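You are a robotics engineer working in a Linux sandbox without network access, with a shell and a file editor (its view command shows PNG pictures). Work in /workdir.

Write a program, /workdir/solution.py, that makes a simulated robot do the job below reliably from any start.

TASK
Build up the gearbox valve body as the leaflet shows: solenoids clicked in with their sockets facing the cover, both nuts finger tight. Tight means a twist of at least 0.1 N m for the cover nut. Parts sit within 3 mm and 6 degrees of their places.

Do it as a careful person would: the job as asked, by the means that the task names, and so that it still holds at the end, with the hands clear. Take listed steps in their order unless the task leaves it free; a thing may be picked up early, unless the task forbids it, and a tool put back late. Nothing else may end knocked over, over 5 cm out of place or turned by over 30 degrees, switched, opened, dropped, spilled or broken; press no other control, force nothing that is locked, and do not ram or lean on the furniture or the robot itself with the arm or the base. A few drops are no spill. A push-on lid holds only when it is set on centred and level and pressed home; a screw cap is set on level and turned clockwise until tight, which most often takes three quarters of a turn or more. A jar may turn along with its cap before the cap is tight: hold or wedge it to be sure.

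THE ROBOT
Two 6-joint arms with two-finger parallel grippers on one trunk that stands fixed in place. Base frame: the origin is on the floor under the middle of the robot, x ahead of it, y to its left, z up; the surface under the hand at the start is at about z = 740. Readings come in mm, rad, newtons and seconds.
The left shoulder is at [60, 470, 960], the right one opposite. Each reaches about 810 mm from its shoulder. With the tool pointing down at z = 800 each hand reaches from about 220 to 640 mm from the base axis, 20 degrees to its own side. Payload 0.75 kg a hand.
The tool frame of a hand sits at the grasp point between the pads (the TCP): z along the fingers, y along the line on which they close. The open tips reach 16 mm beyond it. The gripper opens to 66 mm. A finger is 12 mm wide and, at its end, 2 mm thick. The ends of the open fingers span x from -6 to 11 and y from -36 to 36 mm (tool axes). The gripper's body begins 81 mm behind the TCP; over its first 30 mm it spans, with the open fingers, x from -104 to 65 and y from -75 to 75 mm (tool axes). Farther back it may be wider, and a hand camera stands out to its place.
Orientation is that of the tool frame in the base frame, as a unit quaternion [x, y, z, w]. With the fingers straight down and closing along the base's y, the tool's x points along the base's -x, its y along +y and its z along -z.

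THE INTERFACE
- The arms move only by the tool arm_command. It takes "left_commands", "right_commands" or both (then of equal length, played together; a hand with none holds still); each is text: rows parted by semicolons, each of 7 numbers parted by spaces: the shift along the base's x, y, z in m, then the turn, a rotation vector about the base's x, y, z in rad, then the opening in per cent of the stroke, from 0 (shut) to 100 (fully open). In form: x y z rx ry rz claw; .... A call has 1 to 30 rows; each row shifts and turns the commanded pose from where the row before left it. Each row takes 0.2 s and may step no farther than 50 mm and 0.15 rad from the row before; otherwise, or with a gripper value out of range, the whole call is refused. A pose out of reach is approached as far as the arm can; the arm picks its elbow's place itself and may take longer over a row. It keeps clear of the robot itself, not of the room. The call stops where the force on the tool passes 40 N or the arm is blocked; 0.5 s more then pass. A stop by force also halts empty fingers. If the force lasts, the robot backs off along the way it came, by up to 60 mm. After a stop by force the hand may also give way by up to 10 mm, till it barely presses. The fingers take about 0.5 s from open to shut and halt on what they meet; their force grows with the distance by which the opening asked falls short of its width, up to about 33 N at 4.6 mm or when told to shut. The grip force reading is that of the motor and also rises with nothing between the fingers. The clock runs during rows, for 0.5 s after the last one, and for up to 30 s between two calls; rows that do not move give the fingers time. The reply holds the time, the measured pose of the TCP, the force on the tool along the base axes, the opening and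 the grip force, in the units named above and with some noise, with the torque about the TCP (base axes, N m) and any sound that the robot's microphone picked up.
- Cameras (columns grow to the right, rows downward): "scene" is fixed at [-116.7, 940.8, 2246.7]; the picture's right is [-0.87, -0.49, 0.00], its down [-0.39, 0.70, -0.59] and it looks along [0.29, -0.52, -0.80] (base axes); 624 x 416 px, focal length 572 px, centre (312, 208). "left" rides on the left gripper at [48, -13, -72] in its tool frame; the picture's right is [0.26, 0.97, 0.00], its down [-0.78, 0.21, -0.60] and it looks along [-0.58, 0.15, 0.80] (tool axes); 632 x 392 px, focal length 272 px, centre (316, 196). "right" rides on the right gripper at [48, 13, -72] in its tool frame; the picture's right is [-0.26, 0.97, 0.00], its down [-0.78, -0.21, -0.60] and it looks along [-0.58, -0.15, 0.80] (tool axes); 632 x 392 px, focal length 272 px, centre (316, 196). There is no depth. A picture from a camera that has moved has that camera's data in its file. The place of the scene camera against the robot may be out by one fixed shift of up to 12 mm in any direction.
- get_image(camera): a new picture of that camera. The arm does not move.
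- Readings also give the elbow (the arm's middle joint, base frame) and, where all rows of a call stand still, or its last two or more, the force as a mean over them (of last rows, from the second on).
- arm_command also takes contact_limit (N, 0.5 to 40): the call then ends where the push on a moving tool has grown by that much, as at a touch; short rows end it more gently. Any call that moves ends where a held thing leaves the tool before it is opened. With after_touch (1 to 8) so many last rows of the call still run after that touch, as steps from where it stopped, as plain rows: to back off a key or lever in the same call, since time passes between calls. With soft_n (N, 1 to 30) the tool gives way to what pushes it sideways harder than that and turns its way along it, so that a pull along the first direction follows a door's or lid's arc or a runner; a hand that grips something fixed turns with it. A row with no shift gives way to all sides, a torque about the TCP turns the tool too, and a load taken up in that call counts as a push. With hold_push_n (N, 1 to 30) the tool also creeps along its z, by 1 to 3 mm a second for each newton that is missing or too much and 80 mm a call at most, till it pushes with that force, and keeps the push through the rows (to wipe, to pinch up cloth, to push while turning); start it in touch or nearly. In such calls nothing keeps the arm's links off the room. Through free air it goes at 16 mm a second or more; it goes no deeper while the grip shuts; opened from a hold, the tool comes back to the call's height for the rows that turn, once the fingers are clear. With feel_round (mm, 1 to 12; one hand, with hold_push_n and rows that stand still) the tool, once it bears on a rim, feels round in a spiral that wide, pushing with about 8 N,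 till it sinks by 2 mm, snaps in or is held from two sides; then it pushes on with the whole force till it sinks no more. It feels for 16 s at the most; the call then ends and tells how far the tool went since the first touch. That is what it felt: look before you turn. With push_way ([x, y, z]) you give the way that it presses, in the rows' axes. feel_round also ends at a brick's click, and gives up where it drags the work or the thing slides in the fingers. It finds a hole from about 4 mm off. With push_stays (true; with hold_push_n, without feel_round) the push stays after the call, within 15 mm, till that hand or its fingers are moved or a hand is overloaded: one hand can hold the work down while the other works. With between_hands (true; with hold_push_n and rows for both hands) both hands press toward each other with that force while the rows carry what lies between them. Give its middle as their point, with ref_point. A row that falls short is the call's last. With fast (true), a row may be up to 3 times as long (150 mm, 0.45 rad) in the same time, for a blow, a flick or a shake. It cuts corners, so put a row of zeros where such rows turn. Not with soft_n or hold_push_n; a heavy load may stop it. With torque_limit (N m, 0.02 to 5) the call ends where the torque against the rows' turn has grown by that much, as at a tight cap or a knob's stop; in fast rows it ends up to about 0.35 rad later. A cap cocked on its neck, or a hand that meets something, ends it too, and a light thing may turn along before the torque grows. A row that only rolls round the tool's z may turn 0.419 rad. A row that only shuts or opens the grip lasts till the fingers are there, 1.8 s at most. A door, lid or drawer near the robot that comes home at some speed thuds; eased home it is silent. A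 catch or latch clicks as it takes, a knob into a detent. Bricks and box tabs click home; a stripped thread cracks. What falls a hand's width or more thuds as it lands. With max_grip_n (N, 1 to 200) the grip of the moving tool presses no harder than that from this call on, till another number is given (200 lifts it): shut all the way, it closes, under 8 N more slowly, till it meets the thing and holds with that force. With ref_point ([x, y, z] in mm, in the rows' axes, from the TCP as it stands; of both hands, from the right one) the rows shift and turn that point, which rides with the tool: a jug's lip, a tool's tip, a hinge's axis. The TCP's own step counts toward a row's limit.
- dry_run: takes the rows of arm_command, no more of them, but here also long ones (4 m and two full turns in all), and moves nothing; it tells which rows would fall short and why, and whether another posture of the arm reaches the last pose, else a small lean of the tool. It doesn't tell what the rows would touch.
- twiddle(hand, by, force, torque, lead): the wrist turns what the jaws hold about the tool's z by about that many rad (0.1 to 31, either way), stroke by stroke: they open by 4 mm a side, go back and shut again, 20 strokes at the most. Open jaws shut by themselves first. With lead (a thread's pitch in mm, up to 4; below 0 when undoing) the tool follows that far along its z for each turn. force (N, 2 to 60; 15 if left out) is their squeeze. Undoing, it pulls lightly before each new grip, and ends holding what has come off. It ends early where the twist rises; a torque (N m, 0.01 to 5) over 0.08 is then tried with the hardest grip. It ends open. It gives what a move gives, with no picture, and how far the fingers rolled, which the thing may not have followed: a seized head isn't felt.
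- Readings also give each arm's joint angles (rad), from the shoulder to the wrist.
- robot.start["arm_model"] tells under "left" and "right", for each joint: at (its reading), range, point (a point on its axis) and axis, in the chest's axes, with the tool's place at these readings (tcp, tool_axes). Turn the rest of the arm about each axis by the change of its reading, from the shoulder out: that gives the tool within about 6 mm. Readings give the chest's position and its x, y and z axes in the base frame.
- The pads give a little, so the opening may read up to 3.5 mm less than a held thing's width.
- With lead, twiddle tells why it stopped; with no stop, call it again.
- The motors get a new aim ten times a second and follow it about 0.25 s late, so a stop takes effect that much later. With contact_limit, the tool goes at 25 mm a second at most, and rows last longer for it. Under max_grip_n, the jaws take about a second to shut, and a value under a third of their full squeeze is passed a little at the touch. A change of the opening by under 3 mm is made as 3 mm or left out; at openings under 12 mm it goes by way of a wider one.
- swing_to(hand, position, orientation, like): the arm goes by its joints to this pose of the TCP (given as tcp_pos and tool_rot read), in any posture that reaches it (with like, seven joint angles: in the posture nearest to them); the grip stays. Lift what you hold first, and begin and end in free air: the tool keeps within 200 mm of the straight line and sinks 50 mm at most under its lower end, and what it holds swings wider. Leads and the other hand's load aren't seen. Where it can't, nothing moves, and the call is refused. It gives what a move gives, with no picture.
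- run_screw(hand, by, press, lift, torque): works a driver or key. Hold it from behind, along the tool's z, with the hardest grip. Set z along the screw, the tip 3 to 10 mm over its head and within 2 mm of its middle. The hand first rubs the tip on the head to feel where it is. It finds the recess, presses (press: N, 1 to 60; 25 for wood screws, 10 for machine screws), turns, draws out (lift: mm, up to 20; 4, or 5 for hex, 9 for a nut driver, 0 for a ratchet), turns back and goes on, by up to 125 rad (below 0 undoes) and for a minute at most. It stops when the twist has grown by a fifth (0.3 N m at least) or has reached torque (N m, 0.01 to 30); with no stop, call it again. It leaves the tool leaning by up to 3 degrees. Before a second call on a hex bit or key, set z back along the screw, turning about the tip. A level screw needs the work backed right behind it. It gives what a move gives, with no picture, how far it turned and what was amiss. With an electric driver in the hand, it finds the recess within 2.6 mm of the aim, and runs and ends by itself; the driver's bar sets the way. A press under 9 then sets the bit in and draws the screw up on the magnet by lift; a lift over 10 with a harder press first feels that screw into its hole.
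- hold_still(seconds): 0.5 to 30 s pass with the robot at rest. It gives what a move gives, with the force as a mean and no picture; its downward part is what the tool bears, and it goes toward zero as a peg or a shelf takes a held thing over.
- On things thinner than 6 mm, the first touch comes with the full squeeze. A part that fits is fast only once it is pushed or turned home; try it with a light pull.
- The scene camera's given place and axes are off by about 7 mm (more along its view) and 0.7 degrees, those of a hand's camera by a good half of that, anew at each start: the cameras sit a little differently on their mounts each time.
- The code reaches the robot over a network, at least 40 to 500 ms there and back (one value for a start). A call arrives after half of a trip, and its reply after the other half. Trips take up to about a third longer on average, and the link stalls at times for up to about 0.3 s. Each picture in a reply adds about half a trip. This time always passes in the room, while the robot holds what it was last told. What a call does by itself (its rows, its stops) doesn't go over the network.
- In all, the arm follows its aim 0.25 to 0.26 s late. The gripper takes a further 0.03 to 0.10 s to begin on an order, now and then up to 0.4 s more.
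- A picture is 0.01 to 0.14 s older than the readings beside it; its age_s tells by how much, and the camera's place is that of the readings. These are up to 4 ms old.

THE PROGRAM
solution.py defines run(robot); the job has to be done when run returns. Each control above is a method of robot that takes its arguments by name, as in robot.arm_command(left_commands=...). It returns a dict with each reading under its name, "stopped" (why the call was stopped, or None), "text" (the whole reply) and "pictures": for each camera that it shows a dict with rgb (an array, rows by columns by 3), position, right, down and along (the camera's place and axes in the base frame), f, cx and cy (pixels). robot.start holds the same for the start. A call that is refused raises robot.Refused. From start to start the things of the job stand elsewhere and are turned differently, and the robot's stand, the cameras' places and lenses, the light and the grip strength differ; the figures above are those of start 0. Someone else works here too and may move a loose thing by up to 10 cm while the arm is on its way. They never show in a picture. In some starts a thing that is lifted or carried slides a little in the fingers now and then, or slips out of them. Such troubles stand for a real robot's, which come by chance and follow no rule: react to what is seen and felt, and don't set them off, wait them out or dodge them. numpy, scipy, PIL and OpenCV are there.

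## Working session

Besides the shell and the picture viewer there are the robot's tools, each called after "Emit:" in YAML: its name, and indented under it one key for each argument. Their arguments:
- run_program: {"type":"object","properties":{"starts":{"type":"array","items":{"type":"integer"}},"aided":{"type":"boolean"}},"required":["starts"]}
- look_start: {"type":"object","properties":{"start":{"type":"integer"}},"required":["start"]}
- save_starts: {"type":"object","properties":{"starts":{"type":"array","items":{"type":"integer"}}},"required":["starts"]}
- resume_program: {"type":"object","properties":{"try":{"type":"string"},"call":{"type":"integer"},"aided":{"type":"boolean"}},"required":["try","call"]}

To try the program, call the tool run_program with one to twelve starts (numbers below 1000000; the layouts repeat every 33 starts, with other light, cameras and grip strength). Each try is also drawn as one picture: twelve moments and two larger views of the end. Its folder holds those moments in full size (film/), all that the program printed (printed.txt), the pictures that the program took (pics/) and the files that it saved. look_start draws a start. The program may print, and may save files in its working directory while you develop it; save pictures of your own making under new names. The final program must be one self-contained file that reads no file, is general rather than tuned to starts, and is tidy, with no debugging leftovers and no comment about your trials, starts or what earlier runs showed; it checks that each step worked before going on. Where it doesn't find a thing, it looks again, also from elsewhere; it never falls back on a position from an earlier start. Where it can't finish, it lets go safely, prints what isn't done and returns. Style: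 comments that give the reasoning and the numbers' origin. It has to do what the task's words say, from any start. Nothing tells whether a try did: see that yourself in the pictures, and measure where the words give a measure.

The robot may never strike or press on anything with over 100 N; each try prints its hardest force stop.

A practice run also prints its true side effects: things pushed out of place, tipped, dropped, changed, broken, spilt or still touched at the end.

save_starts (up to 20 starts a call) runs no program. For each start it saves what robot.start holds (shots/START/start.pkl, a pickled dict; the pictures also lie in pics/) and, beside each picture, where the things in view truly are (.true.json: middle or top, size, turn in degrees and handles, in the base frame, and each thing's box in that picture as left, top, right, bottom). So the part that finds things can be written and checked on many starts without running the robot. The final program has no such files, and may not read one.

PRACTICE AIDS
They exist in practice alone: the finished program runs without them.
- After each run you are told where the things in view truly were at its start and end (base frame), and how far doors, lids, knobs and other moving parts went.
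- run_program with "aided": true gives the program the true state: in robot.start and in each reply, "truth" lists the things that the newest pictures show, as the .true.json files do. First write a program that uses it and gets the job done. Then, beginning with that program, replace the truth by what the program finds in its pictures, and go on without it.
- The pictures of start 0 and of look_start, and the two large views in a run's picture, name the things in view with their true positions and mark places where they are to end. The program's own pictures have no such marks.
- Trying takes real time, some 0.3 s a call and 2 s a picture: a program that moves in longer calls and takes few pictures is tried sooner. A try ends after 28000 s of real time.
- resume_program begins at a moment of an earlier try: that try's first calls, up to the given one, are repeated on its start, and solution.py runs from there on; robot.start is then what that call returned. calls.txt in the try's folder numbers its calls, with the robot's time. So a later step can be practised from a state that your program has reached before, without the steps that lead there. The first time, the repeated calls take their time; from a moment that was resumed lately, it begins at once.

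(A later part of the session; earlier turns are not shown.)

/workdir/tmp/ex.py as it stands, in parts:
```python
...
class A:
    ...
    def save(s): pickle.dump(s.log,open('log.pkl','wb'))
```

Emit:
run_program:
  starts: [92,93,94,95,96,97,98,99,100,101,102,103]

```text
start 92: the program ran to its end; ended at 1386 s after 783 calls; force stops 0; side effects: none; picture: runs/047_start92/film.png
truly, at the start (base frame, mm): accumulator piston middle [513.0, -131.0, 752.0], turned -55.0 degrees; coil spring middle [397.0, -229.0, 762.0], turned -104.0 degrees; accumulator piston middle [627.0, -110.0, 752.0], turned -112.0 degrees; coil spring middle [384.0, -278.0, 762.0], turned -104.0 degrees; accumulator piston middle [504.0, -202.0, 752.0], turned -66.0 degrees; coil spring middle [409.0, -181.0, 762.0], turned -104.0 degrees; oil screen middle [364.0, -154.0, 766.0], turned -104.0 degrees; oil screen middle [354.0, -193.0, 766.0], turned -104.0 degrees; feed pipe middle [338.0, -258.0, 772.0], turned -104.0 degrees; accumulator cover middle [622.0, 276.0, 755.0], turned -67.0 degrees; shift solenoid middle [494.0, 438.0, 781.0], turned -115.0 degrees; shift solenoid middle [473.0, 393.0, 781.0], turned -115.0 degrees; shift solenoid middle [452.0, 348.0, 781.0], turned -115.0 degrees; shift solenoid middle [436.0, 465.0, 781.0], turned -115.0 degrees; shift solenoid middle [415.0, 420.0, 781.0], turned -115.0 degrees; shift solenoid middle [394.0, 375.0, 781.0], turned -115.0 degrees
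truly, at the end (base frame, mm): oil screen middle [493.0, 0.0, 788.0], turned -163.0 degrees; oil screen middle [493.0, -35.0, 788.0], turned -164.0 degrees; feed pipe middle [443.0, -18.0, 794.0], turned -90.0 degrees; accumulator cover middle [458.0, 114.0, 807.0], turned -90.0 degrees; shift solenoid middle [537.0, 17.0, 803.0], turned -89.0 degrees; shift solenoid middle [537.0, 185.0, 803.0], turned -90.0 degrees; shift solenoid middle [537.0, 59.0, 803.0], turned -90.0 degrees; shift solenoid middle [537.0, -25.0, 803.0], turned -90.0 degrees; shift solenoid middle [537.0, 101.0, 803.0], turned -91.0 degrees; shift solenoid middle [537.0, 143.0, 803.0], turned -90.0 degrees; cover nut middle [458.0, 37.0, 826.0], turned -23.0 degrees; cover nut middle [458.0, 193.0, 826.0], turned -67.0 degrees; spring holder middle [370.0, -225.0, 749.0], turned -104.0 degrees; solenoid holder middle [445.0, 405.0, 755.0], turned -115.0 degrees
A nut is tight at 0.29 N m.
A nut is tight at 0.24 N m.
The valve body is built up.

start 93: the program ran to its end; ended at 1510 s after 761 calls; force stops 0; side effects: none; picture: runs/047_start93/film.png
truly, at the start (base frame, mm): accumulator piston middle [626.0, -183.0, 752.0], turned -71.0 degrees; coil spring middle [408.0, -295.0, 762.0], turned -102.0 degrees; accumulator piston middle [525.0, -287.0, 752.0], turned -89.0 degrees; coil spring middle [398.0, -344.0, 762.0], turned -102.0 degrees; accumulator piston middle [588.0, -360.0, 752.0], turned -62.0 degrees; coil spring middle [418.0, -246.0, 762.0], turned -102.0 degrees; oil screen middle [372.0, -221.0, 766.0], turned -102.0 degrees; oil screen middle [364.0, -260.0, 766.0], turned -102.0 degrees; feed pipe middle [351.0, -326.0, 772.0],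 turned -102.0 degrees; accumulator cover middle [654.0, 295.0, 755.0], turned -68.0 degrees; shift solenoid middle [437.0, 311.0, 781.0], turned -88.0 degrees; shift solenoid middle [439.0, 261.0, 781.0], turned -88.0 degrees; shift solenoid middle [440.0, 211.0, 781.0], turned -88.0 degrees; shift solenoid middle [373.0, 309.0, 781.0], turned -88.0 degrees; shift solenoid middle [375.0, 259.0, 781.0], turned -88.0 degrees; shift solenoid middle [376.0, 209.0, 781.0], turned -88.0 degrees
truly, at the end (base frame, mm): oil screen middle [493.0, -100.0, 788.0], turned -87.0 degrees; oil screen middle [493.0, -135.0, 788.0], turned -117.0 degrees; feed pipe middle [443.0, -118.0, 794.0], turned -90.0 degrees; accumulator cover middle [458.0, 15.0, 807.0], turned -90.0 degrees; shift solenoid middle [537.0, -83.0, 803.0], turned -88.0 degrees; shift solenoid middle [537.0, 85.0, 803.0], turned -90.0 degrees; shift solenoid middle [537.0, -41.0, 803.0], turned -90.0 degrees; shift solenoid middle [537.0, -125.0, 803.0], turned -90.0 degrees; shift solenoid middle [537.0, 43.0, 803.0], turned -90.0 degrees; shift solenoid middle [537.0, 1.0, 803.0], turned -89.0 degrees; cover nut middle [458.0, 93.0, 826.0], turned -81.0 degrees; cover nut middle [458.0, -63.0, 826.0], turned -51.0 degrees; spring holder middle [380.0, -292.0, 749.0], turned -101.0 degrees; solenoid holder middle [410.0, 261.0, 755.0], turned -88.0 degrees
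A nut is tight at 0.23 N m.
A nut is tight at 0.24 N m.
The valve body is built up.

start 94: the program ran to its end; ended at 1633 s after 850 calls; force stops 0; side effects: none; picture: runs/047_start94/film.png
truly, at the start (base frame, mm): accumulator piston middle [566.0, -142.0, 752.0], turned -77.0 degrees; coil spring middle [453.0, -243.0, 762.0], turned -113.0 degrees; accumulator piston middle [560.0, -198.0, 752.0], turned -95.0 degrees; coil spring middle [433.0, -288.0, 762.0], turned -113.0 degrees; accumulator piston middle [545.0, -311.0, 752.0], turned -79.0 degrees; coil spring middle [473.0, -197.0, 762.0], turned -113.0 degrees; oil screen middle [433.0, -163.0, 766.0], turned -113.0 degrees; oil screen middle [417.0, -200.0, 766.0], turned -113.0 degrees; feed pipe middle [390.0, -261.0, 772.0], turned -113.0 degrees; accumulator cover middle [614.0, 332.0, 755.0], turned -90.0 degrees; shift solenoid middle [448.0, 452.0, 781.0], turned -56.0 degrees; shift solenoid middle [476.0, 410.0, 781.0], turned -56.0 degrees; shift solenoid middle [504.0, 368.0, 781.0], turned -56.0 degrees; shift solenoid middle [395.0, 416.0, 781.0], turned -56.0 degrees; shift solenoid middle [423.0, 374.0, 781.0], turned -56.0 degrees; shift solenoid middle [451.0, 333.0, 781.0], turned -56.0 degrees
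truly, at the end (base frame, mm): oil screen middle [493.0, 0.0, 788.0], turned -54.0 degrees; oil screen middle [493.0, -35.0, 788.0], turned -64.0 degrees; feed pipe middle [443.0, -18.0, 794.0], turned -90.0 degrees; accumulator cover middle [458.0, 115.0, 807.0], turned -90.0 degrees; shift solenoid middle [537.0, 185.0, 803.0], turned -91.0 degrees; shift solenoid middle [537.0, 17.0, 803.0], turned -90.0 degrees; shift solenoid middle [537.0, 59.0, 803.0], turned -90.0 degrees; shift solenoid middle [537.0, -25.0, 803.0], turned -90.0 degrees; shift solenoid middle [537.0, 143.0, 803.0], turned -90.0 degrees; shift solenoid middle [537.0, 101.0, 803.0], turned -90.0 degrees; cover nut middle [458.0, 37.0, 826.0], turned -39.0 degrees; spring holder middle [425.0, -236.0, 749.0], turned -114.0 degrees; solenoid holder middle [451.0, 395.0, 755.0], turned -56.0 degrees
A nut is tight at 0.30 N m.
A nut is tight at 0.23 N m.
The valve body is built up.

start 95: the program ran to its end; ended at 1351 s after 790 calls; force stops 0; side effects: none; picture: runs/047_start95/film.png
truly, at the start (base frame, mm): accumulator piston middle [632.0, -87.0, 752.0], turned -61.0 degrees; coil spring middle [384.0, -163.0, 762.0], turned -105.0 degrees; accumulator piston middle [559.0, -195.0, 752.0], turned -117.0 degrees; coil spring middle [371.0, -211.0, 762.0], turned -105.0 degrees; accumulator piston middle [590.0, -253.0, 752.0], turned -107.0 degrees; coil spring middle [397.0, -114.0, 762.0], turned -105.0 degrees; oil screen middle [353.0, -87.0, 766.0], turned -105.0 degrees; oil screen middle [343.0, -125.0, 766.0], turned -105.0 degrees; feed pipe middle [325.0, -190.0, 772.0], turned -105.0 degrees; accumulator cover middle [651.0, 269.0, 755.0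], turned -62.0 degrees; shift solenoid middle [453.0, 424.0, 781.0], turned -109.0 degrees; shift solenoid middle [437.0, 377.0, 781.0], turned -109.0 degrees; shift solenoid middle [420.0, 330.0, 781.0], turned -109.0 degrees; shift solenoid middle [393.0, 446.0, 781.0], turned -109.0 degrees; shift solenoid middle [376.0, 399.0, 781.0], turned -109.0 degrees; shift solenoid middle [360.0, 351.0, 781.0], turned -109.0 degrees
truly, at the end (base frame, mm): oil screen middle [493.0, 0.0, 788.0], turned -90.0 degrees; oil screen middle [493.0, -35.0, 788.0], turned -167.0 degrees; feed pipe middle [443.0, -18.0, 794.0], turned -90.0 degrees; accumulator cover middle [457.0, 115.0, 807.0], turned -90.0 degrees; shift solenoid middle [537.0, 17.0, 803.0], turned -90.0 degrees; shift solenoid middle [537.0, 185.0, 803.0], turned -90.0 degrees; shift solenoid middle [537.0, 59.0, 803.0], turned -90.0 degrees; shift solenoid middle [537.0, -25.0, 803.0], turned -90.0 degrees; shift solenoid middle [537.0, 101.0, 803.0], turned -90.0 degrees; shift solenoid middle [537.0, 143.0, 803.0], turned -90.0 degrees; cover nut middle [458.0, 193.0, 826.0], turned -8.0 degrees; cover nut middle [458.0, 37.0, 826.0], turned 37.0 degrees; spring holder middle [357.0, -157.0, 749.0], turned -105.0 degrees; solenoid holder middle [408.0, 388.0, 755.0], turned -109.0 degrees
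A nut is tight at 0.32 N m.
A nut is tight at 0.31 N m.
The valve body is built up.

start 96: the program ran to its end; ended at 1742 s after 1014 calls; force stops 0; side effects: none; picture: runs/047_start96/film.png
truly, at the start (base frame, mm): accumulator piston middle [685.0, -179.0, 752.0], turned -59.0 degrees; coil spring middle [367.0, -306.0, 762.0], turned -100.0 degrees; accumulator piston middle [504.0, -368.0, 752.0], turned -94.0 degrees; coil spring middle [358.0, -355.0, 762.0], turned -100.0 degrees; accumulator piston middle [578.0, -419.0, 752.0], turned -84.0 degrees; coil spring middle [376.0, -256.0, 762.0], turned -100.0 degrees; oil screen middle [330.0, -233.0, 766.0], turned -100.0 degrees; oil screen middle [323.0, -272.0, 766.0], turned -100.0 degrees; feed pipe middle [311.0, -338.0, 772.0], turned -100.0 degrees; accumulator cover middle [689.0, 200.0, 755.0], turned -97.0 degrees; shift solenoid middle [429.0, 227.0, 781.0], turned -118.0 degrees; shift solenoid middle [405.0, 183.0, 781.0], turned -118.0 degrees; shift solenoid middle [382.0, 139.0, 781.0], turned -118.0 degrees; shift solenoid middle [373.0, 258.0, 781.0], turned -118.0 degrees; shift solenoid middle [349.0, 214.0, 781.0], turned -118.0 degrees; shift solenoid middle [325.0, 170.0, 781.0], turned -118.0 degrees
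truly, at the end (base frame, mm): oil screen middle [493.0, -100.0, 788.0], turned -56.0 degrees; oil screen middle [493.0, -135.0, 788.0], turned -115.0 degrees; feed pipe middle [443.0, -118.0, 794.0], turned -90.0 degrees; accumulator cover middle [458.0, 15.0, 807.0], turned -90.0 degrees; shift solenoid middle [537.0, 85.0, 803.0], turned -90.0 degrees; shift solenoid middle [537.0, -83.0, 803.0], turned -90.0 degrees; shift solenoid middle [537.0, -41.0, 803.0], turned -90.0 degrees; shift solenoid middle [537.0, -125.0, 803.0], turned -90.0 degrees; shift solenoid middle [537.0, 1.0, 803.0], turned -90.0 degrees; shift solenoid middle [537.0, 43.0, 803.0], turned -90.0 degrees; cover nut middle [458.0, 93.0, 826.0], turned -85.0 degrees; cover nut middle [458.0, -63.0, 826.0], turned -54.0 degrees; solenoid holder middle [380.0, 197.0, 755.0], turned -118.0 degrees; spring holder middle [341.0, -303.0, 749.0], turned -100.0 degrees
A nut is tight at 0.33 N m.
A nut is tight at 0.27 N m.
The valve body is built up.

start 97: the program ran to its end; ended at 1368 s after 832 calls; force stops 0; side effects: none; picture: runs/047_start97/film.png
truly, at the start (base frame, mm): accumulator piston middle [548.0, -168.0, 752.0], turned -101.0 degrees; coil spring middle [399.0, -203.0, 762.0], turned -66.0 degrees; accumulator piston middle [653.0, -99.0, 752.0], turned -77.0 degrees; coil spring middle [419.0, -249.0, 762.0], turned -66.0 degrees; accumulator piston middle [566.0, -304.0, 752.0], turned -63.0 degrees; coil spring middle [378.0, -158.0, 762.0], turned -66.0 degrees; oil screen middle [326.0, -165.0, 766.0], turned -66.0 degrees; oil screen middle [343.0, -201.0, 766.0], turned -66.0 degrees; feed pipe middle [370.0, -262.0, 772.0], turned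 -66.0 degrees; accumulator cover middle [694.0, 347.0, 755.0], turned -85.0 degrees; shift solenoid middle [530.0, 451.0, 781.0], turned -95.0 degrees; shift solenoid middle [526.0, 401.0, 781.0], turned -95.0 degrees; shift solenoid middle [522.0, 351.0, 781.0], turned -95.0 degrees; shift solenoid middle [467.0, 456.0, 781.0], turned -95.0 degrees; shift solenoid middle [462.0, 406.0, 781.0], turned -95.0 degrees; shift solenoid middle [458.0, 357.0, 781.0], turned -95.0 degrees
truly, at the end (base frame, mm): oil screen middle [493.0, 0.0, 788.0], turned -122.0 degrees; oil screen middle [493.0, -35.0, 788.0], turned -123.0 degrees; feed pipe middle [443.0, -18.0, 794.0], turned -90.0 degrees; accumulator cover middle [458.0, 115.0, 807.0], turned -90.0 degrees; shift solenoid middle [537.0, 17.0, 803.0], turned -91.0 degrees; shift solenoid middle [537.0, 185.0, 803.0], turned -90.0 degrees; shift solenoid middle [537.0, 59.0, 803.0], turned -90.0 degrees; shift solenoid middle [537.0, -25.0, 803.0], turned -90.0 degrees; shift solenoid middle [537.0, 143.0, 803.0], turned -85.0 degrees; shift solenoid middle [537.0, 101.0, 803.0], turned -90.0 degrees; cover nut middle [458.0, 193.0, 826.0], turned -68.0 degrees; cover nut middle [458.0, 37.0, 826.0], turned -24.0 degrees; spring holder middle [374.0, -215.0, 749.0], turned -66.0 degrees
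A nut is tight at 0.27 N m.
A nut is tight at 0.37 N m.
The valve body is built up.

start 98: the program ran to its end; ended at 1485 s after 798 calls; force stops 0; side effects: none; picture: runs/047_start98/film.png
truly, at the start (base frame, mm): accumulator piston middle [644.0, -100.0, 752.0], turned -106.0 degrees; coil spring middle [395.0, -111.0, 762.0], turned -55.0 degrees; accumulator piston middle [565.0, -129.0, 752.0], turned -113.0 degrees; coil spring middle [424.0, -152.0, 762.0], turned -55.0 degrees; accumulator piston middle [529.0, -212.0, 752.0], turned -99.0 degrees; coil spring middle [366.0, -71.0, 762.0], turned -55.0 degrees; oil screen middle [316.0, -87.0, 766.0], turned -55.0 degrees; oil screen middle [339.0, -120.0, 766.0], turned -55.0 degrees; feed pipe middle [378.0, -175.0, 772.0], turned -55.0 degrees; accumulator cover middle [663.0, 368.0, 755.0], turned -90.0 degrees; shift solenoid middle [453.0, 419.0, 781.0], turned -67.0 degrees; shift solenoid middle [472.0, 373.0, 781.0], turned -67.0 degrees; shift solenoid middle [492.0, 327.0, 781.0], turned -67.0 degrees; shift solenoid middle [394.0, 394.0, 781.0], turned -67.0 degrees; shift solenoid middle [413.0, 348.0, 781.0], turned -67.0 degrees; shift solenoid middle [433.0, 302.0, 781.0], turned -67.0 degrees
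truly, at the end (base frame, mm): oil screen middle [494.0, 0.0, 788.0], turned -39.0 degrees; oil screen middle [493.0, -35.0, 788.0], turned -117.0 degrees; feed pipe middle [443.0, -18.0, 794.0], turned -90.0 degrees; accumulator cover middle [458.0, 115.0, 807.0], turned -90.0 degrees; shift solenoid middle [537.0, 185.0, 803.0], turned -90.0 degrees; shift solenoid middle [537.0, 17.0, 803.0], turned -90.0 degrees; shift solenoid middle [537.0, 59.0, 803.0], turned -90.0 degrees; shift solenoid middle [537.0, -25.0, 803.0], turned -89.0 degrees; shift solenoid middle [537.0, 143.0, 803.0], turned -90.0 degrees; shift solenoid middle [537.0, 101.0, 803.0], turned -90.0 degrees; cover nut middle [458.0, 193.0, 826.0], turned -98.0 degrees; cover nut middle [458.0, 37.0, 826.0], turned 97.0 degrees; spring holder middle [374.0, -127.0, 749.0], turned -56.0 degrees; solenoid holder middle [444.0, 363.0, 755.0], turned -67.0 degrees
A nut is tight at 0.30 N m.
A nut is tight at 0.16 N m.
The valve body is built up.

start 99: the program ran to its end; ended at 1429 s after 849 calls; force stops 0; side effects: none; picture: runs/047_start99/film.png
truly, at the start (base frame, mm): accumulator piston middle [607.0, -87.0, 752.0], turned -97.0 degrees; coil spring middle [381.0, -180.0, 762.0], turned -59.0 degrees; accumulator piston middle [589.0, -137.0, 752.0], turned -99.0 degrees; coil spring middle [407.0, -223.0, 762.0], turned -59.0 degrees; accumulator piston middle [580.0, -229.0, 752.0], turned -62.0 degrees; coil spring middle [355.0, -138.0, 762.0], turned -59.0 degrees; oil screen middle [305.0, -151.0, 766.0], turned -59.0 degrees; oil screen middle [326.0, -185.0, 766.0], turned -59.0 degrees; feed pipe middle [361.0, -242.0, 772.0], turned -59.0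 degrees; accumulator cover middle [610.0, 335.0, 755.0], turned -104.0 degrees; shift solenoid middle [416.0, 468.0, 781.0], turned -59.0 degrees; shift solenoid middle [442.0, 425.0, 781.0], turned -59.0 degrees; shift solenoid middle [468.0, 382.0, 781.0], turned -59.0 degrees; shift solenoid middle [361.0, 434.0, 781.0], turned -59.0 degrees; shift solenoid middle [387.0, 392.0, 781.0], turned -59.0 degrees; shift solenoid middle [413.0, 349.0, 781.0], turned -59.0 degrees
truly, at the end (base frame, mm): oil screen middle [493.0, -35.0, 788.0], turned -10.0 degrees; oil screen middle [493.0, 0.0, 788.0], turned 0.0 degrees; feed pipe middle [443.0, -18.0, 794.0], turned -90.0 degrees; accumulator cover middle [458.0, 116.0, 807.0], turned 90.0 degrees; shift solenoid middle [537.0, 185.0, 803.0], turned -90.0 degrees; shift solenoid middle [537.0, 17.0, 803.0], turned -90.0 degrees; shift solenoid middle [537.0, 59.0, 803.0], turned -90.0 degrees; shift solenoid middle [537.0, -25.0, 803.0], turned -90.0 degrees; shift solenoid middle [537.0, 143.0, 803.0], turned -90.0 degrees; shift solenoid middle [537.0, 101.0, 803.0], turned -90.0 degrees; cover nut middle [458.0, 37.0, 826.0], turned -23.0 degrees; cover nut middle [458.0, 193.0, 826.0], turned -69.0 degrees; spring holder middle [360.0, -196.0, 749.0], turned -60.0 degrees; solenoid holder middle [417.0, 411.0, 755.0], turned -59.0 degrees
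A nut is tight at 0.30 N m.
A nut is tight at 0.37 N m.
The valve body is built up.

start 100: the program ran to its end; ended at 1363 s after 841 calls; force stops 0; side effects: none; picture: runs/047_start100/film.png
truly, at the start (base frame, mm): accumulator piston middle [514.0, -132.0, 752.0], turned -68.0 degrees; coil spring middle [385.0, -164.0, 762.0], turned -60.0 degrees; accumulator piston middle [620.0, -99.0, 752.0], turned -56.0 degrees; coil spring middle [410.0, -207.0, 762.0], turned -60.0 degrees; accumulator piston middle [571.0, -254.0, 752.0], turned -73.0 degrees; coil spring middle [360.0, -120.0, 762.0], turned -60.0 degrees; oil screen middle [309.0, -132.0, 766.0], turned -60.0 degrees; oil screen middle [329.0, -167.0, 766.0], turned -60.0 degrees; feed pipe middle [362.0, -225.0, 772.0], turned -60.0 degrees; accumulator cover middle [636.0, 365.0, 755.0], turned -77.0 degrees; shift solenoid middle [412.0, 407.0, 781.0], turned -53.0 degrees; shift solenoid middle [442.0, 367.0, 781.0], turned -53.0 degrees; shift solenoid middle [472.0, 327.0, 781.0], turned -53.0 degrees; shift solenoid middle [361.0, 369.0, 781.0], turned -53.0 degrees; shift solenoid middle [391.0, 329.0, 781.0], turned -53.0 degrees; shift solenoid middle [421.0, 289.0, 781.0], turned -53.0 degrees
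truly, at the end (base frame, mm): oil screen middle [493.0, 0.0, 788.0], turned -47.0 degrees; oil screen middle [493.0, -35.0, 788.0], turned -21.0 degrees; feed pipe middle [443.0, -18.0, 794.0], turned -90.0 degrees; accumulator cover middle [458.0, 115.0, 807.0], turned -90.0 degrees; shift solenoid middle [537.0, 185.0, 803.0], turned -91.0 degrees; shift solenoid middle [537.0, 17.0, 803.0], turned -89.0 degrees; shift solenoid middle [537.0, 59.0, 803.0], turned -90.0 degrees; shift solenoid middle [537.0, -25.0, 803.0], turned -90.0 degrees; shift solenoid middle [537.0, 143.0, 803.0], turned -90.0 degrees; shift solenoid middle [537.0, 101.0, 803.0], turned -90.0 degrees; cover nut middle [458.0, 37.0, 826.0], turned 7.0 degrees; spring holder middle [362.0, -178.0, 749.0], turned -61.0 degrees; solenoid holder middle [419.0, 351.0, 755.0], turned -53.0 degrees
A nut is tight at 0.27 N m.
A nut is tight at 0.29 N m.
The valve body is built up.

start 101: the program ran to its end; ended at 1512 s after 841 calls; force stops 0; side effects: none; picture: runs/047_start101/film.png
truly, at the start (base frame, mm): accumulator piston middle [496.0, -208.0, 752.0], turned -97.0 degrees; coil spring middle [407.0, -167.0, 762.0], turned -68.0 degrees; accumulator piston middle [540.0, -104.0, 752.0], turned -70.0 degrees; coil spring middle [426.0, -214.0, 762.0], turned -68.0 degrees; accumulator piston middle [581.0, -312.0, 752.0], turned -85.0 degrees; coil spring middle [389.0, -121.0, 762.0], turned -68.0 degrees; oil screen middle [337.0, -125.0, 766.0], turned -68.0 degrees; oil screen middle [352.0, -162.0, 766.0], turned -68.0 degrees; feed pipe middle [376.0, -225.0, 772.0], turned -68.0 degrees; accumulator cover middle [696.0, 295.0, 755.0],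 turned -101.0 degrees; shift solenoid middle [518.0, 426.0, 781.0], turned -83.0 degrees; shift solenoid middle [524.0, 376.0, 781.0], turned -83.0 degrees; shift solenoid middle [530.0, 326.0, 781.0], turned -83.0 degrees; shift solenoid middle [454.0, 418.0, 781.0], turned -83.0 degrees; shift solenoid middle [460.0, 369.0, 781.0], turned -83.0 degrees; shift solenoid middle [466.0, 319.0, 781.0], turned -83.0 degrees
truly, at the end (base frame, mm): oil screen middle [493.0, 0.0, 788.0], turned -123.0 degrees; oil screen middle [493.0, -34.0, 788.0], turned -123.0 degrees; feed pipe middle [443.0, -18.0, 794.0], turned -90.0 degrees; accumulator cover middle [458.0, 115.0, 807.0], turned -90.0 degrees; shift solenoid middle [537.0, 185.0, 803.0], turned -90.0 degrees; shift solenoid middle [537.0, 17.0, 803.0], turned -90.0 degrees; shift solenoid middle [537.0, 59.0, 803.0], turned -91.0 degrees; shift solenoid middle [537.0, -25.0, 803.0], turned -90.0 degrees; shift solenoid middle [537.0, 143.0, 803.0], turned -90.0 degrees; shift solenoid middle [537.0, 101.0, 803.0], turned -90.0 degrees; cover nut middle [458.0, 37.0, 826.0], turned -81.0 degrees; spring holder middle [383.0, -178.0, 749.0], turned -68.0 degrees; solenoid holder middle [496.0, 373.0, 755.0], turned -83.0 degrees
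A nut is tight at 0.21 N m.
A nut is tight at 0.24 N m.
The valve body is built up.

start 102: the program ran to its end; ended at 1533 s after 828 calls; force stops 0; side effects: none; picture: runs/047_start102/film.png
truly, at the start (base frame, mm): accumulator piston middle [646.0, -98.0, 752.0], turned -65.0 degrees; coil spring middle [396.0, -149.0, 762.0], turned -68.0 degrees; accumulator piston middle [556.0, -108.0, 752.0], turned -91.0 degrees; coil spring middle [415.0, -196.0, 762.0], turned -68.0 degrees; accumulator piston middle [501.0, -317.0, 752.0], turned -82.0 degrees; coil spring middle [377.0, -103.0, 762.0], turned -68.0 degrees; oil screen middle [325.0, -108.0, 766.0], turned -68.0 degrees; oil screen middle [340.0, -145.0, 766.0], turned -68.0 degrees; feed pipe middle [365.0, -207.0, 772.0], turned -68.0 degrees; accumulator cover middle [617.0, 391.0, 755.0], turned -97.0 degrees; shift solenoid middle [525.0, 393.0, 781.0], turned -127.0 degrees; shift solenoid middle [494.0, 354.0, 781.0], turned -127.0 degrees; shift solenoid middle [464.0, 314.0, 781.0], turned -127.0 degrees; shift solenoid middle [474.0, 432.0, 781.0], turned -127.0 degrees; shift solenoid middle [443.0, 393.0, 781.0], turned -127.0 degrees; shift solenoid middle [413.0, 353.0, 781.0], turned -127.0 degrees
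truly, at the end (base frame, mm): oil screen middle [493.0, 0.0, 788.0], turned -56.0 degrees; oil screen middle [493.0, -35.0, 788.0], turned -24.0 degrees; feed pipe middle [443.0, -18.0, 794.0], turned -90.0 degrees; accumulator cover middle [458.0, 114.0, 807.0], turned 90.0 degrees; shift solenoid middle [537.0, 17.0, 803.0], turned -90.0 degrees; shift solenoid middle [537.0, 185.0, 803.0], turned -90.0 degrees; shift solenoid middle [537.0, 59.0, 803.0], turned -90.0 degrees; shift solenoid middle [537.0, -25.0, 803.0], turned -90.0 degrees; shift solenoid middle [537.0, 101.0, 803.0], turned -90.0 degrees; shift solenoid middle [537.0, 143.0, 803.0], turned -90.0 degrees; cover nut middle [458.0, 193.0, 826.0], turned -9.0 degrees; cover nut middle [458.0, 37.0, 826.0], turned -80.0 degrees; spring holder middle [372.0, -158.0, 749.0], turned -67.0 degrees
A nut is tight at 0.21 N m.
A nut is tight at 0.31 N m.
The valve body is built up.

start 103: the program ran to its end; ended at 1328 s after 851 calls; force stops 0; side effects: none; picture: runs/047_start103/film.png
truly, at the start (base frame, mm): accumulator piston middle [568.0, -94.0, 752.0], turned -61.0 degrees; coil spring middle [405.0, -158.0, 762.0], turned -113.0 degrees; accumulator piston middle [511.0, -208.0, 752.0], turned -98.0 degrees; coil spring middle [386.0, -204.0, 762.0], turned -113.0 degrees; accumulator piston middle [634.0, -309.0, 752.0], turned -73.0 degrees; coil spring middle [424.0, -111.0, 762.0], turned -113.0 degrees; oil screen middle [384.0, -78.0, 766.0], turned -113.0 degrees; oil screen middle [368.0, -115.0, 766.0], turned -113.0 degrees; feed pipe middle [343.0, -177.0, 772.0], turned -113.0 degrees; accumulator cover middle [646.0, 368.0, 755.0], turned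 -69.0 degrees; shift solenoid middle [472.0, 425.0, 781.0], turned -90.0 degrees; shift solenoid middle [473.0, 375.0, 781.0], turned -90.0 degrees; shift solenoid middle [473.0, 325.0, 781.0], turned -90.0 degrees; shift solenoid middle [408.0, 424.0, 781.0], turned -90.0 degrees; shift solenoid middle [409.0, 374.0, 781.0], turned -90.0 degrees; shift solenoid middle [409.0, 324.0, 781.0], turned -90.0 degrees
truly, at the end (base frame, mm): oil screen middle [493.0, 1.0, 788.0], turned -85.0 degrees; oil screen middle [493.0, -35.0, 788.0], turned -83.0 degrees; feed pipe middle [443.0, -17.0, 794.0], turned -90.0 degrees; accumulator cover middle [458.0, 116.0, 807.0], turned -90.0 degrees; shift solenoid middle [537.0, 17.0, 803.0], turned -90.0 degrees; shift solenoid middle [537.0, 185.0, 803.0], turned -90.0 degrees; shift solenoid middle [537.0, 59.0, 803.0], turned -90.0 degrees; shift solenoid middle [537.0, -25.0, 803.0], turned -90.0 degrees; shift solenoid middle [537.0, 143.0, 803.0], turned -90.0 degrees; shift solenoid middle [537.0, 101.0, 803.0], turned -90.0 degrees; cover nut middle [458.0, 37.0, 826.0], turned -81.0 degrees; spring holder middle [381.0, -149.0, 749.0], turned -113.0 degrees; solenoid holder middle [444.0, 375.0, 755.0], turned -90.0 degrees
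A nut is tight at 0.29 N m.
A nut is tight at 0.29 N m.
The valve body is built up.
```

View /workdir/runs/047_start103/film.png

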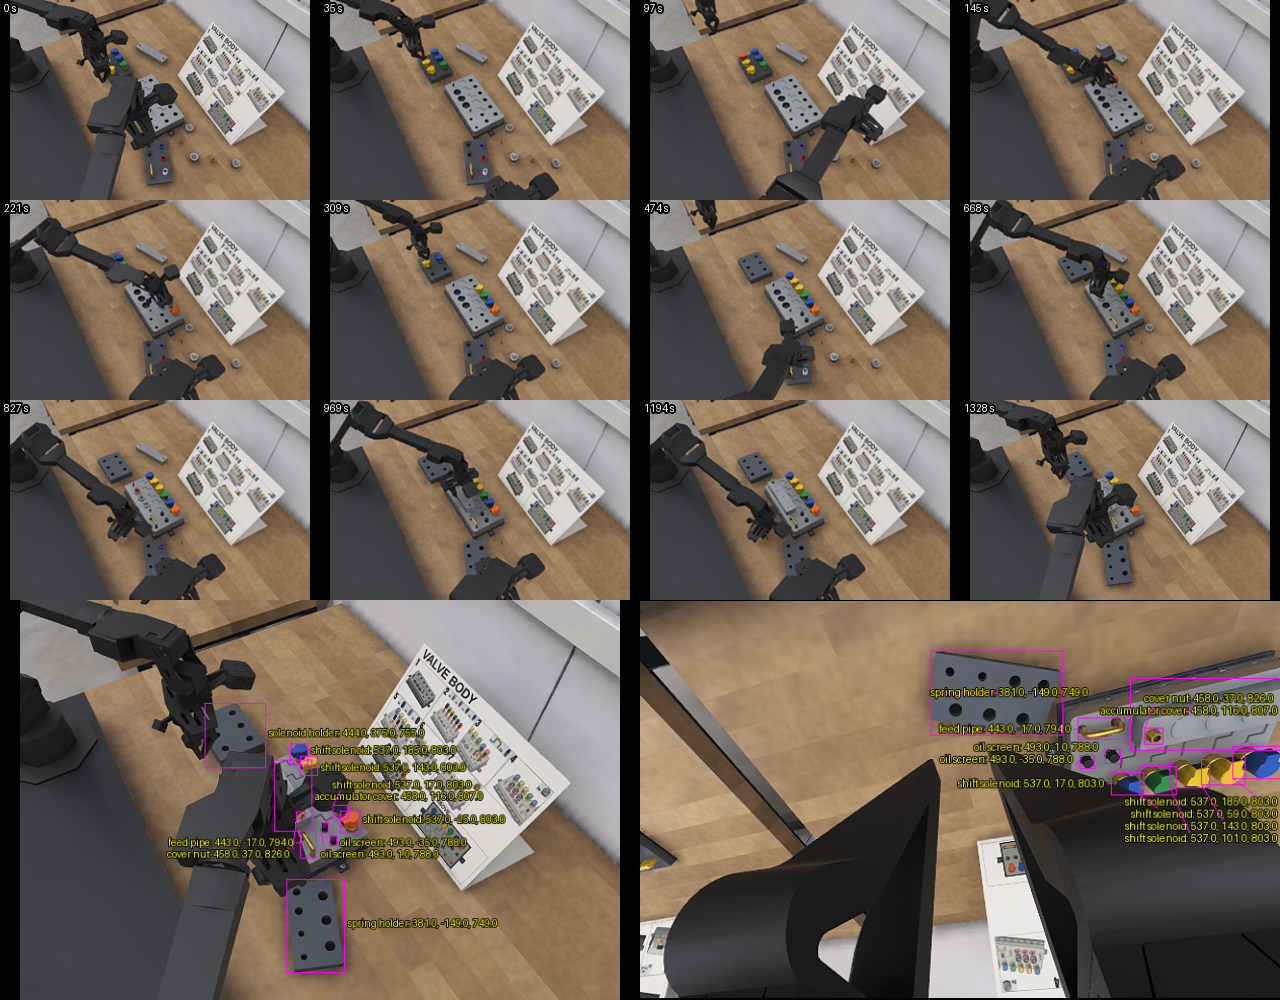

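```bash
cd /workdir; ls runs/047_start103 runs/047_start103/film; ls runs/047_start103/pics | tail -8; sed -n 735,800p solution.py; grep -n "class Cover" -A48 solution.py
```

```text
runs/047_start103:
calls.txt
film
film.png
pics
printed.txt
solution.py

runs/047_start103/film:
00_0s.png
01_35s.png
02_97s.png
03_145s.png
04_221s.png
05_309s.png
06_474s.png
07_668s.png
08_827s.png
09_969s.png
10_1194s.png
11_1328s.png
834_right.json
834_right.png
841_left.json
841_left.png
851_left.json
851_left.png
907_left.json
907_left.png
    """What the parts of one sort share, and how they are found in pictures.

    outline(eye) lists their edges. marks are (points, paint, share): so many of the points show that paint (None:
    the part's own), or with a share below zero do not show it. period is the turn that leaves a part looking the
    same (0 if it is round). stored is the height of its top at the start and floor that of what it stands in or on.
    The fingers come down with room to spare on each side, facing one of the azimuths, and take it where it is width
    wide, as far as depth below its top and pad along the tool's x; leans and shifts are the ways that the grip may
    vary. It is pushed home with push newtons, if need be by fingertips span apart. side names the arm on whose side
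    it is stored, and stands tells whether it can stand on the bench. fallen lists its other ways to lie (see Fallen).
    proof is the sureness that it takes to count as seen in its place.
    """

    period, floor, azimuths, leans, shifts, pad, room, side = 0.0, TABLE, [0.0], [0.0], [0.0], 4.3, 6.0, "right"
    push, span, fallen, inner, stands, proof = 15.0, 4.0, (), np.eye(4), True, 0.4

    def __init__(self):
        self.upright = self
        self.name, self.solids = type(self).__name__.lower(), np.array(self.solids, float)
        self.grips = np.array(list(itertools.product(self.azimuths, TILTS, self.leans, self.shifts)))
        self.size = (abs(self.solids[:, :2]) + self.solids[:, 2:4] + self.solids[:, 4:5]).max()
        self.height, self.radius = -self.solids[:, 5].min(), self.solids[:, 4].max()
        self.points = np.vstack([circle(x + i * dx, y + j * dy, z, radius, 24)[:, :3]
                                 for x, y, dx, dy, radius, *ends in self.solids
                                 for i, j, z in itertools.product((-1, 1), (-1, 1), ends)])

    def turns(self):
        """The turns that make no difference to the part; a nut turns to suit the pads."""
        return np.arange(0, 2 * np.pi - 0.01, self.period if self.period >= np.pi else 15 * DEG)

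    def hold(self, azimuth, tilt, lean, shift):
        """The part's pose in the tool frame.

        Its axis crosses the pads 5 mm behind the tips, so at any tilt it leaves them near their lowest corner.
        """
        T = pointing(azimuth, tilt, lean) @ at(-self.pad, 0, -15 if lean else -11.4)
        half = self.width / 2 + self.room
        tips = apply(T, list(itertools.product((-0.4, 9.4), (-half, half), [16.3])))[:, 2]
        depth = min(self.depth + 30 * abs(lean), self.height - 2)
        return inv(at(shift * np.cos(azimuth), shift * np.sin(azimuth), -depth - tips.min()) @ T)

    def edges(self, view, T, floor):
        """The edge points that neither the part itself, the floor round it nor the fingers hide."""
        eye = apply(inv(T), view.T[:3, 3])
        edges = np.vstack(self.outline(eye))
        rays = edges[:, None, :3] + unit(eye - edges[:, :3])[:, None] * np.arange(3, 40, 4.0)[:, None]
        places = apply(T, edges[:, :3])
        free = distances(rays, self.solids).min(1) > -1.5
        return edges[free & (places[:, 2] > floor) & ~behind_fingers(view, places)]

    def likeness(self, view, paint, R, places, count=None):
        """How well the paints match (0 to 1) for a part that is turned by R, at each of the places."""
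        score = np.ones(len(places))
        for points, own, share in self.marks[:count]:
            live = np.flatnonzero(score > 0.3)
            for some in np.array_split(live, len(live) // 30000 + 1) if len(live) else []:
                uv = view.project(places[some, None] + points[:, :3] @ R.T)
                shown = np.nan_to_num(sample(painted(view, own or paint), uv)).mean(1)
                score[some] *= np.minimum(1, shown / share if share > 0 else (shown - 1) / share)
        return score

    def contrast(self, view, T, floor, R, places, blur):
        """How clearly the outline shows (0 to 1) at each of many poses near T, given by their turns and places."""
        edges = self.edges(view, T, floor)
        if len(edges) < 6:
            return np.zeros(len(places))
        normal = blur * edge_normals(view, T, edges)[2]
942:class Cover(Kind):
943-    """It lies along y, with a hole for a stud near each end and three bosses on its top."""
944-
945-    period, stored, width, depth, azimuths = np.pi, TABLE + 28, 44, 20, [np.pi / 2]
946-    # Far out, only a hand that leans across it and takes it near one end gets there.
947-    leans, shifts, room = np.arange(-24, 25, 6) * DEG, [0.0, -30.0, -60.0], 9.0
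948-    side, span = "left", 12.0
949-    solids = [post(0, 0, 4, -28, 0, (18, 86))]
950-    marks = [(ring(0, 10, 6), None, 0.9), (spots(*itertools.product((-17, 17), range(-84, 85, 24), [0])), None, 0.95),
951-             (spots(*itertools.product((-27, 27), (-70, 0, 70), [0]), (0, 95, 0), (0, -95, 0)), None, -0.8),
952-             (spots((0, 78, 0), (0, -78, 0)), None, -0.6)]
953-
954-    def outline(self, eye):
955-        return ([line((x, -82, 0), (x, 82, 0), 36) for x in (-22, 22)]
956-                + [line((-15, y, 0), (15, y, 0), 10) for y in (-90, 90)]
957-                + [ring(0, 3.9, 20, y) for y in (-78, 78)] + [ring(1.3, 15.2, 20, y) for y in (-40, 0, 40)])
958-
959-
960-class Nut(Kind):
961-    """Two of its flats face along y."""
962-
963-    period, stored, width, depth = np.pi / 3, TABLE + 13, 13, 9.5
964-    pad = 0.0  # it has to sit on the wrist's axis to be screwed on
965-    solids = [post(0, 0, 7.5, -13, 0), post(0, 0, 8.5, -13, -11)]
966-    marks = [(ring(0, 5.6, 12), None, 0.7), (ring(0, 1.8, 6), "dark", 0.7), (ring(0, 13, 12), None, -0.7)]
967-
968-    def outline(self, eye):
969-        corners = [(7.5 * np.cos(a), 7.5 * np.sin(a)) for a in np.arange(7) * np.pi / 3]
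970-        slope = unit(eye)[2]
971-        if slope > 0.3:
972-            return [ring(0, 4.2, 24), polygon(corners, 0, 3), rim(eye, -12.8, 8.45)]
973-        side = [flanks(eye, line((0, 0, -0.5), (0, 0, -10), 8), 7.1), rim(eye, 0, 7.1),
974-                rim(eye, -10.5, 8), rim(eye, -13, 8.45, -int(slope < -0.3))]
975-        return side[3 * int(slope < -0.8):] + [ring(-13, 4.2, 24)] * int(slope < -0.3)
976-
977-
978-class Fallen(Kind):
979-    """A part that stands on its head or lies along x. inner is its own frame in this one.
980-
981-    grasps are (x, y, azimuths, width, firm); only from a firm one can it be set upright, the others just move it.
982-    """
983-
984-    def __init__(self, kind, marks, attitude, grasps=None):
985-        points = apply(attitude, kind.points)
986-        middle, (length, breadth, height) = (points.max(0) + points.min(0)) / 2, np.ptp(points, axis=0).round(2)
987-        if attitude[2, 2] < -0.5:
988-            self.solids, self.grasps = [post(0, 0, kind.radius, -height, 0)], [(0, 0, AROUND, breadth, True)]
989-        else:
990-            self.solids, self.period = [post(0, 0, 1, -height, 0, (length / 2 - 1, breadth / 2 - 1))], 2 * np.pi
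```

```bash
cd /workdir; python3 - <<'E'
import glob, re
from PIL import Image, ImageDraw
ims=[]
for s in (94,100,101,103,97,99,102,98):
    fs=sorted(glob.glob(f'runs/047_start{s}/*/*_left.png')+glob.glob(f'runs/047_start{s}/*/*_right.png'), key=lambda f:int(re.findall(r'/(\d+)_(?:left|right)',f)[0]))
    print(s,len(fs),fs[-3:])
    im=Image.open(fs[-1]).convert('RGB').resize((632,392)); ImageDraw.Draw(im).text((5,5),f'{s} {fs[-1][-18:]}',fill='yellow'); ims.append(im)
W=Image.new('RGB',(1264,392*4))
for i,im in enumerate(ims): W.paste(im,(632*(i%2),392*(i//2)))
W.save('tmp/a.png')
E
tail -15 runs/047_start103/calls.txt | cut -c1-150
```

```text
94 127 ['runs/047_start94/pics/833_left.png', 'runs/047_start94/pics/841_left.png', 'runs/047_start94/pics/908_left.png']
100 121 ['runs/047_start100/pics/825_left.png', 'runs/047_start100/pics/831_left.png', 'runs/047_start100/pics/897_left.png']
101 122 ['runs/047_start101/pics/829_left.png', 'runs/047_start101/pics/839_left.png', 'runs/047_start101/pics/900_left.png']
103 124 ['runs/047_start103/pics/841_left.png', 'runs/047_start103/pics/851_left.png', 'runs/047_start103/pics/907_left.png']
97 118 ['runs/047_start97/pics/816_left.png', 'runs/047_start97/pics/825_left.png', 'runs/047_start97/pics/889_left.png']
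99 136 ['runs/047_start99/pics/829_left.png', 'runs/047_start99/pics/837_left.png', 'runs/047_start99/pics/906_left.png']
102 133 ['runs/047_start102/pics/808_left.png', 'runs/047_start102/pics/817_left.png', 'runs/047_start102/pics/885_left.png']
98 125 ['runs/047_start98/pics/784_left.png', 'runs/047_start98/pics/791_left.png', 'runs/047_start98/pics/856_left.png']
837 1300.8 s arm_command
838 1301.7 s arm_command
839 1305.1 s arm_command
840 1306.2 s arm_command
841 1307.2 s arm_command
842 1312.4 s arm_command
843 1313.7 s arm_command
844 1314.7 s arm_command
845 1316.7 s arm_command
846 1318.2 s arm_command
847 1318.3 s get_image
848 1319.7 s swing_to
849 1324.7 s arm_command
850 1326.3 s swing_to
851 1327.8 s swing_to
```

View /workdir/tmp/a.png

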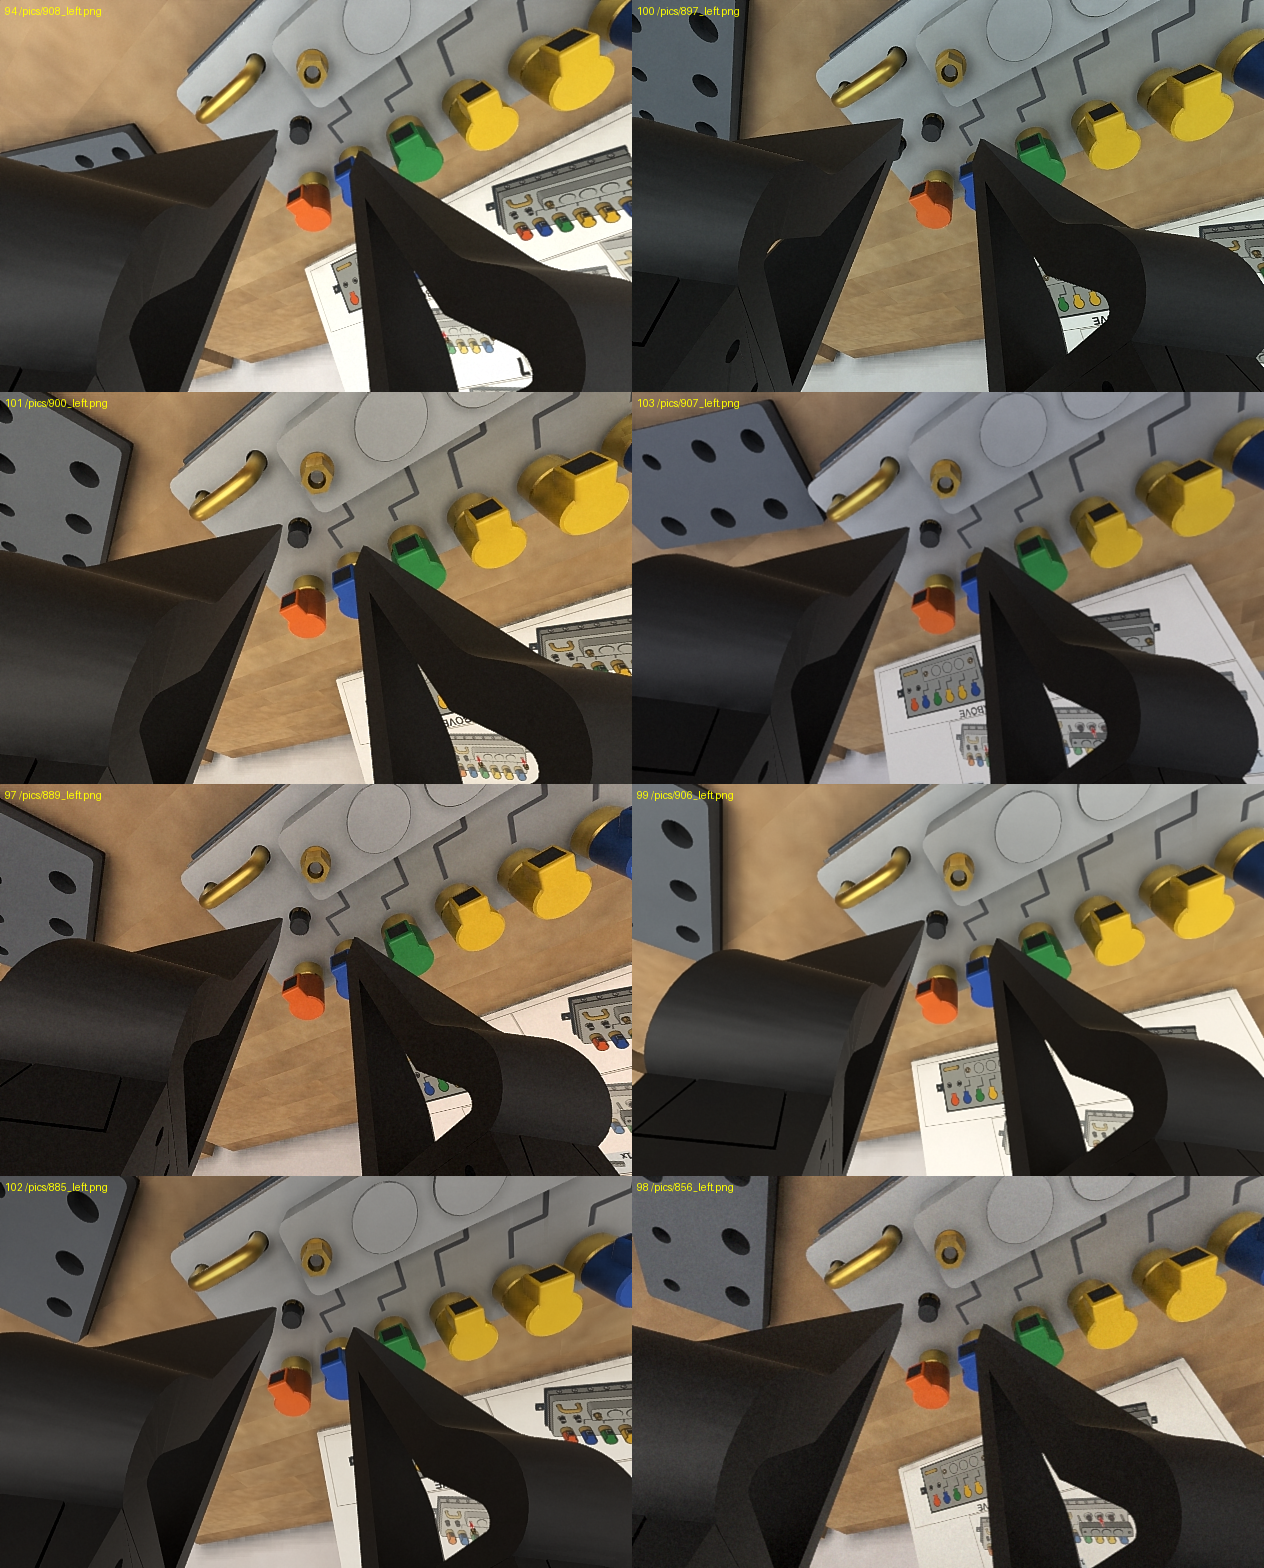

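```bash
cd /workdir; python3 - <<'E'
import glob, re
from PIL import Image, ImageDraw
ims=[]
for s in (94,100,101,103):
    num=lambda f:int(re.findall(r'/(\d+)_(?:left|right)',f)[0])
    fs=sorted(glob.glob(f'runs/047_start{s}/pics/*_left.png')+glob.glob(f'runs/047_start{s}/pics/*_right.png'), key=num)
    ns=[num(f) for f in fs]
    k=[i for i in range(1,len(ns)) if ns[i]-ns[i-1]>45]
    print(s,ns[-16:],[ns[i] for i in k])
    f=fs[k[-2]]
    im=Image.open(f).convert('RGB').resize((632,392)); ImageDraw.Draw(im).text((5,5),f'{s} {f[-18:]}',fill='yellow'); ims.append(im)
W=Image.new('RGB',(1264,392*2))
for i,im in enumerate(ims): W.paste(im,(632*(i%2),392*(i//2)))
W.save('tmp/a.png')
E
```

```text
94 [697, 703, 705, 715, 723, 733, 736, 743, 750, 758, 812, 818, 825, 833, 841, 908] [812, 908]
100 [655, 665, 669, 679, 682, 689, 697, 709, 781, 786, 796, 803, 811, 825, 831, 897] [781, 897]
101 [683, 686, 696, 708, 712, 722, 725, 732, 739, 750, 807, 812, 822, 829, 839, 900] [807, 900]
103 [683, 686, 705, 715, 723, 734, 737, 745, 753, 763, 821, 826, 834, 841, 851, 907] [821, 907]
```

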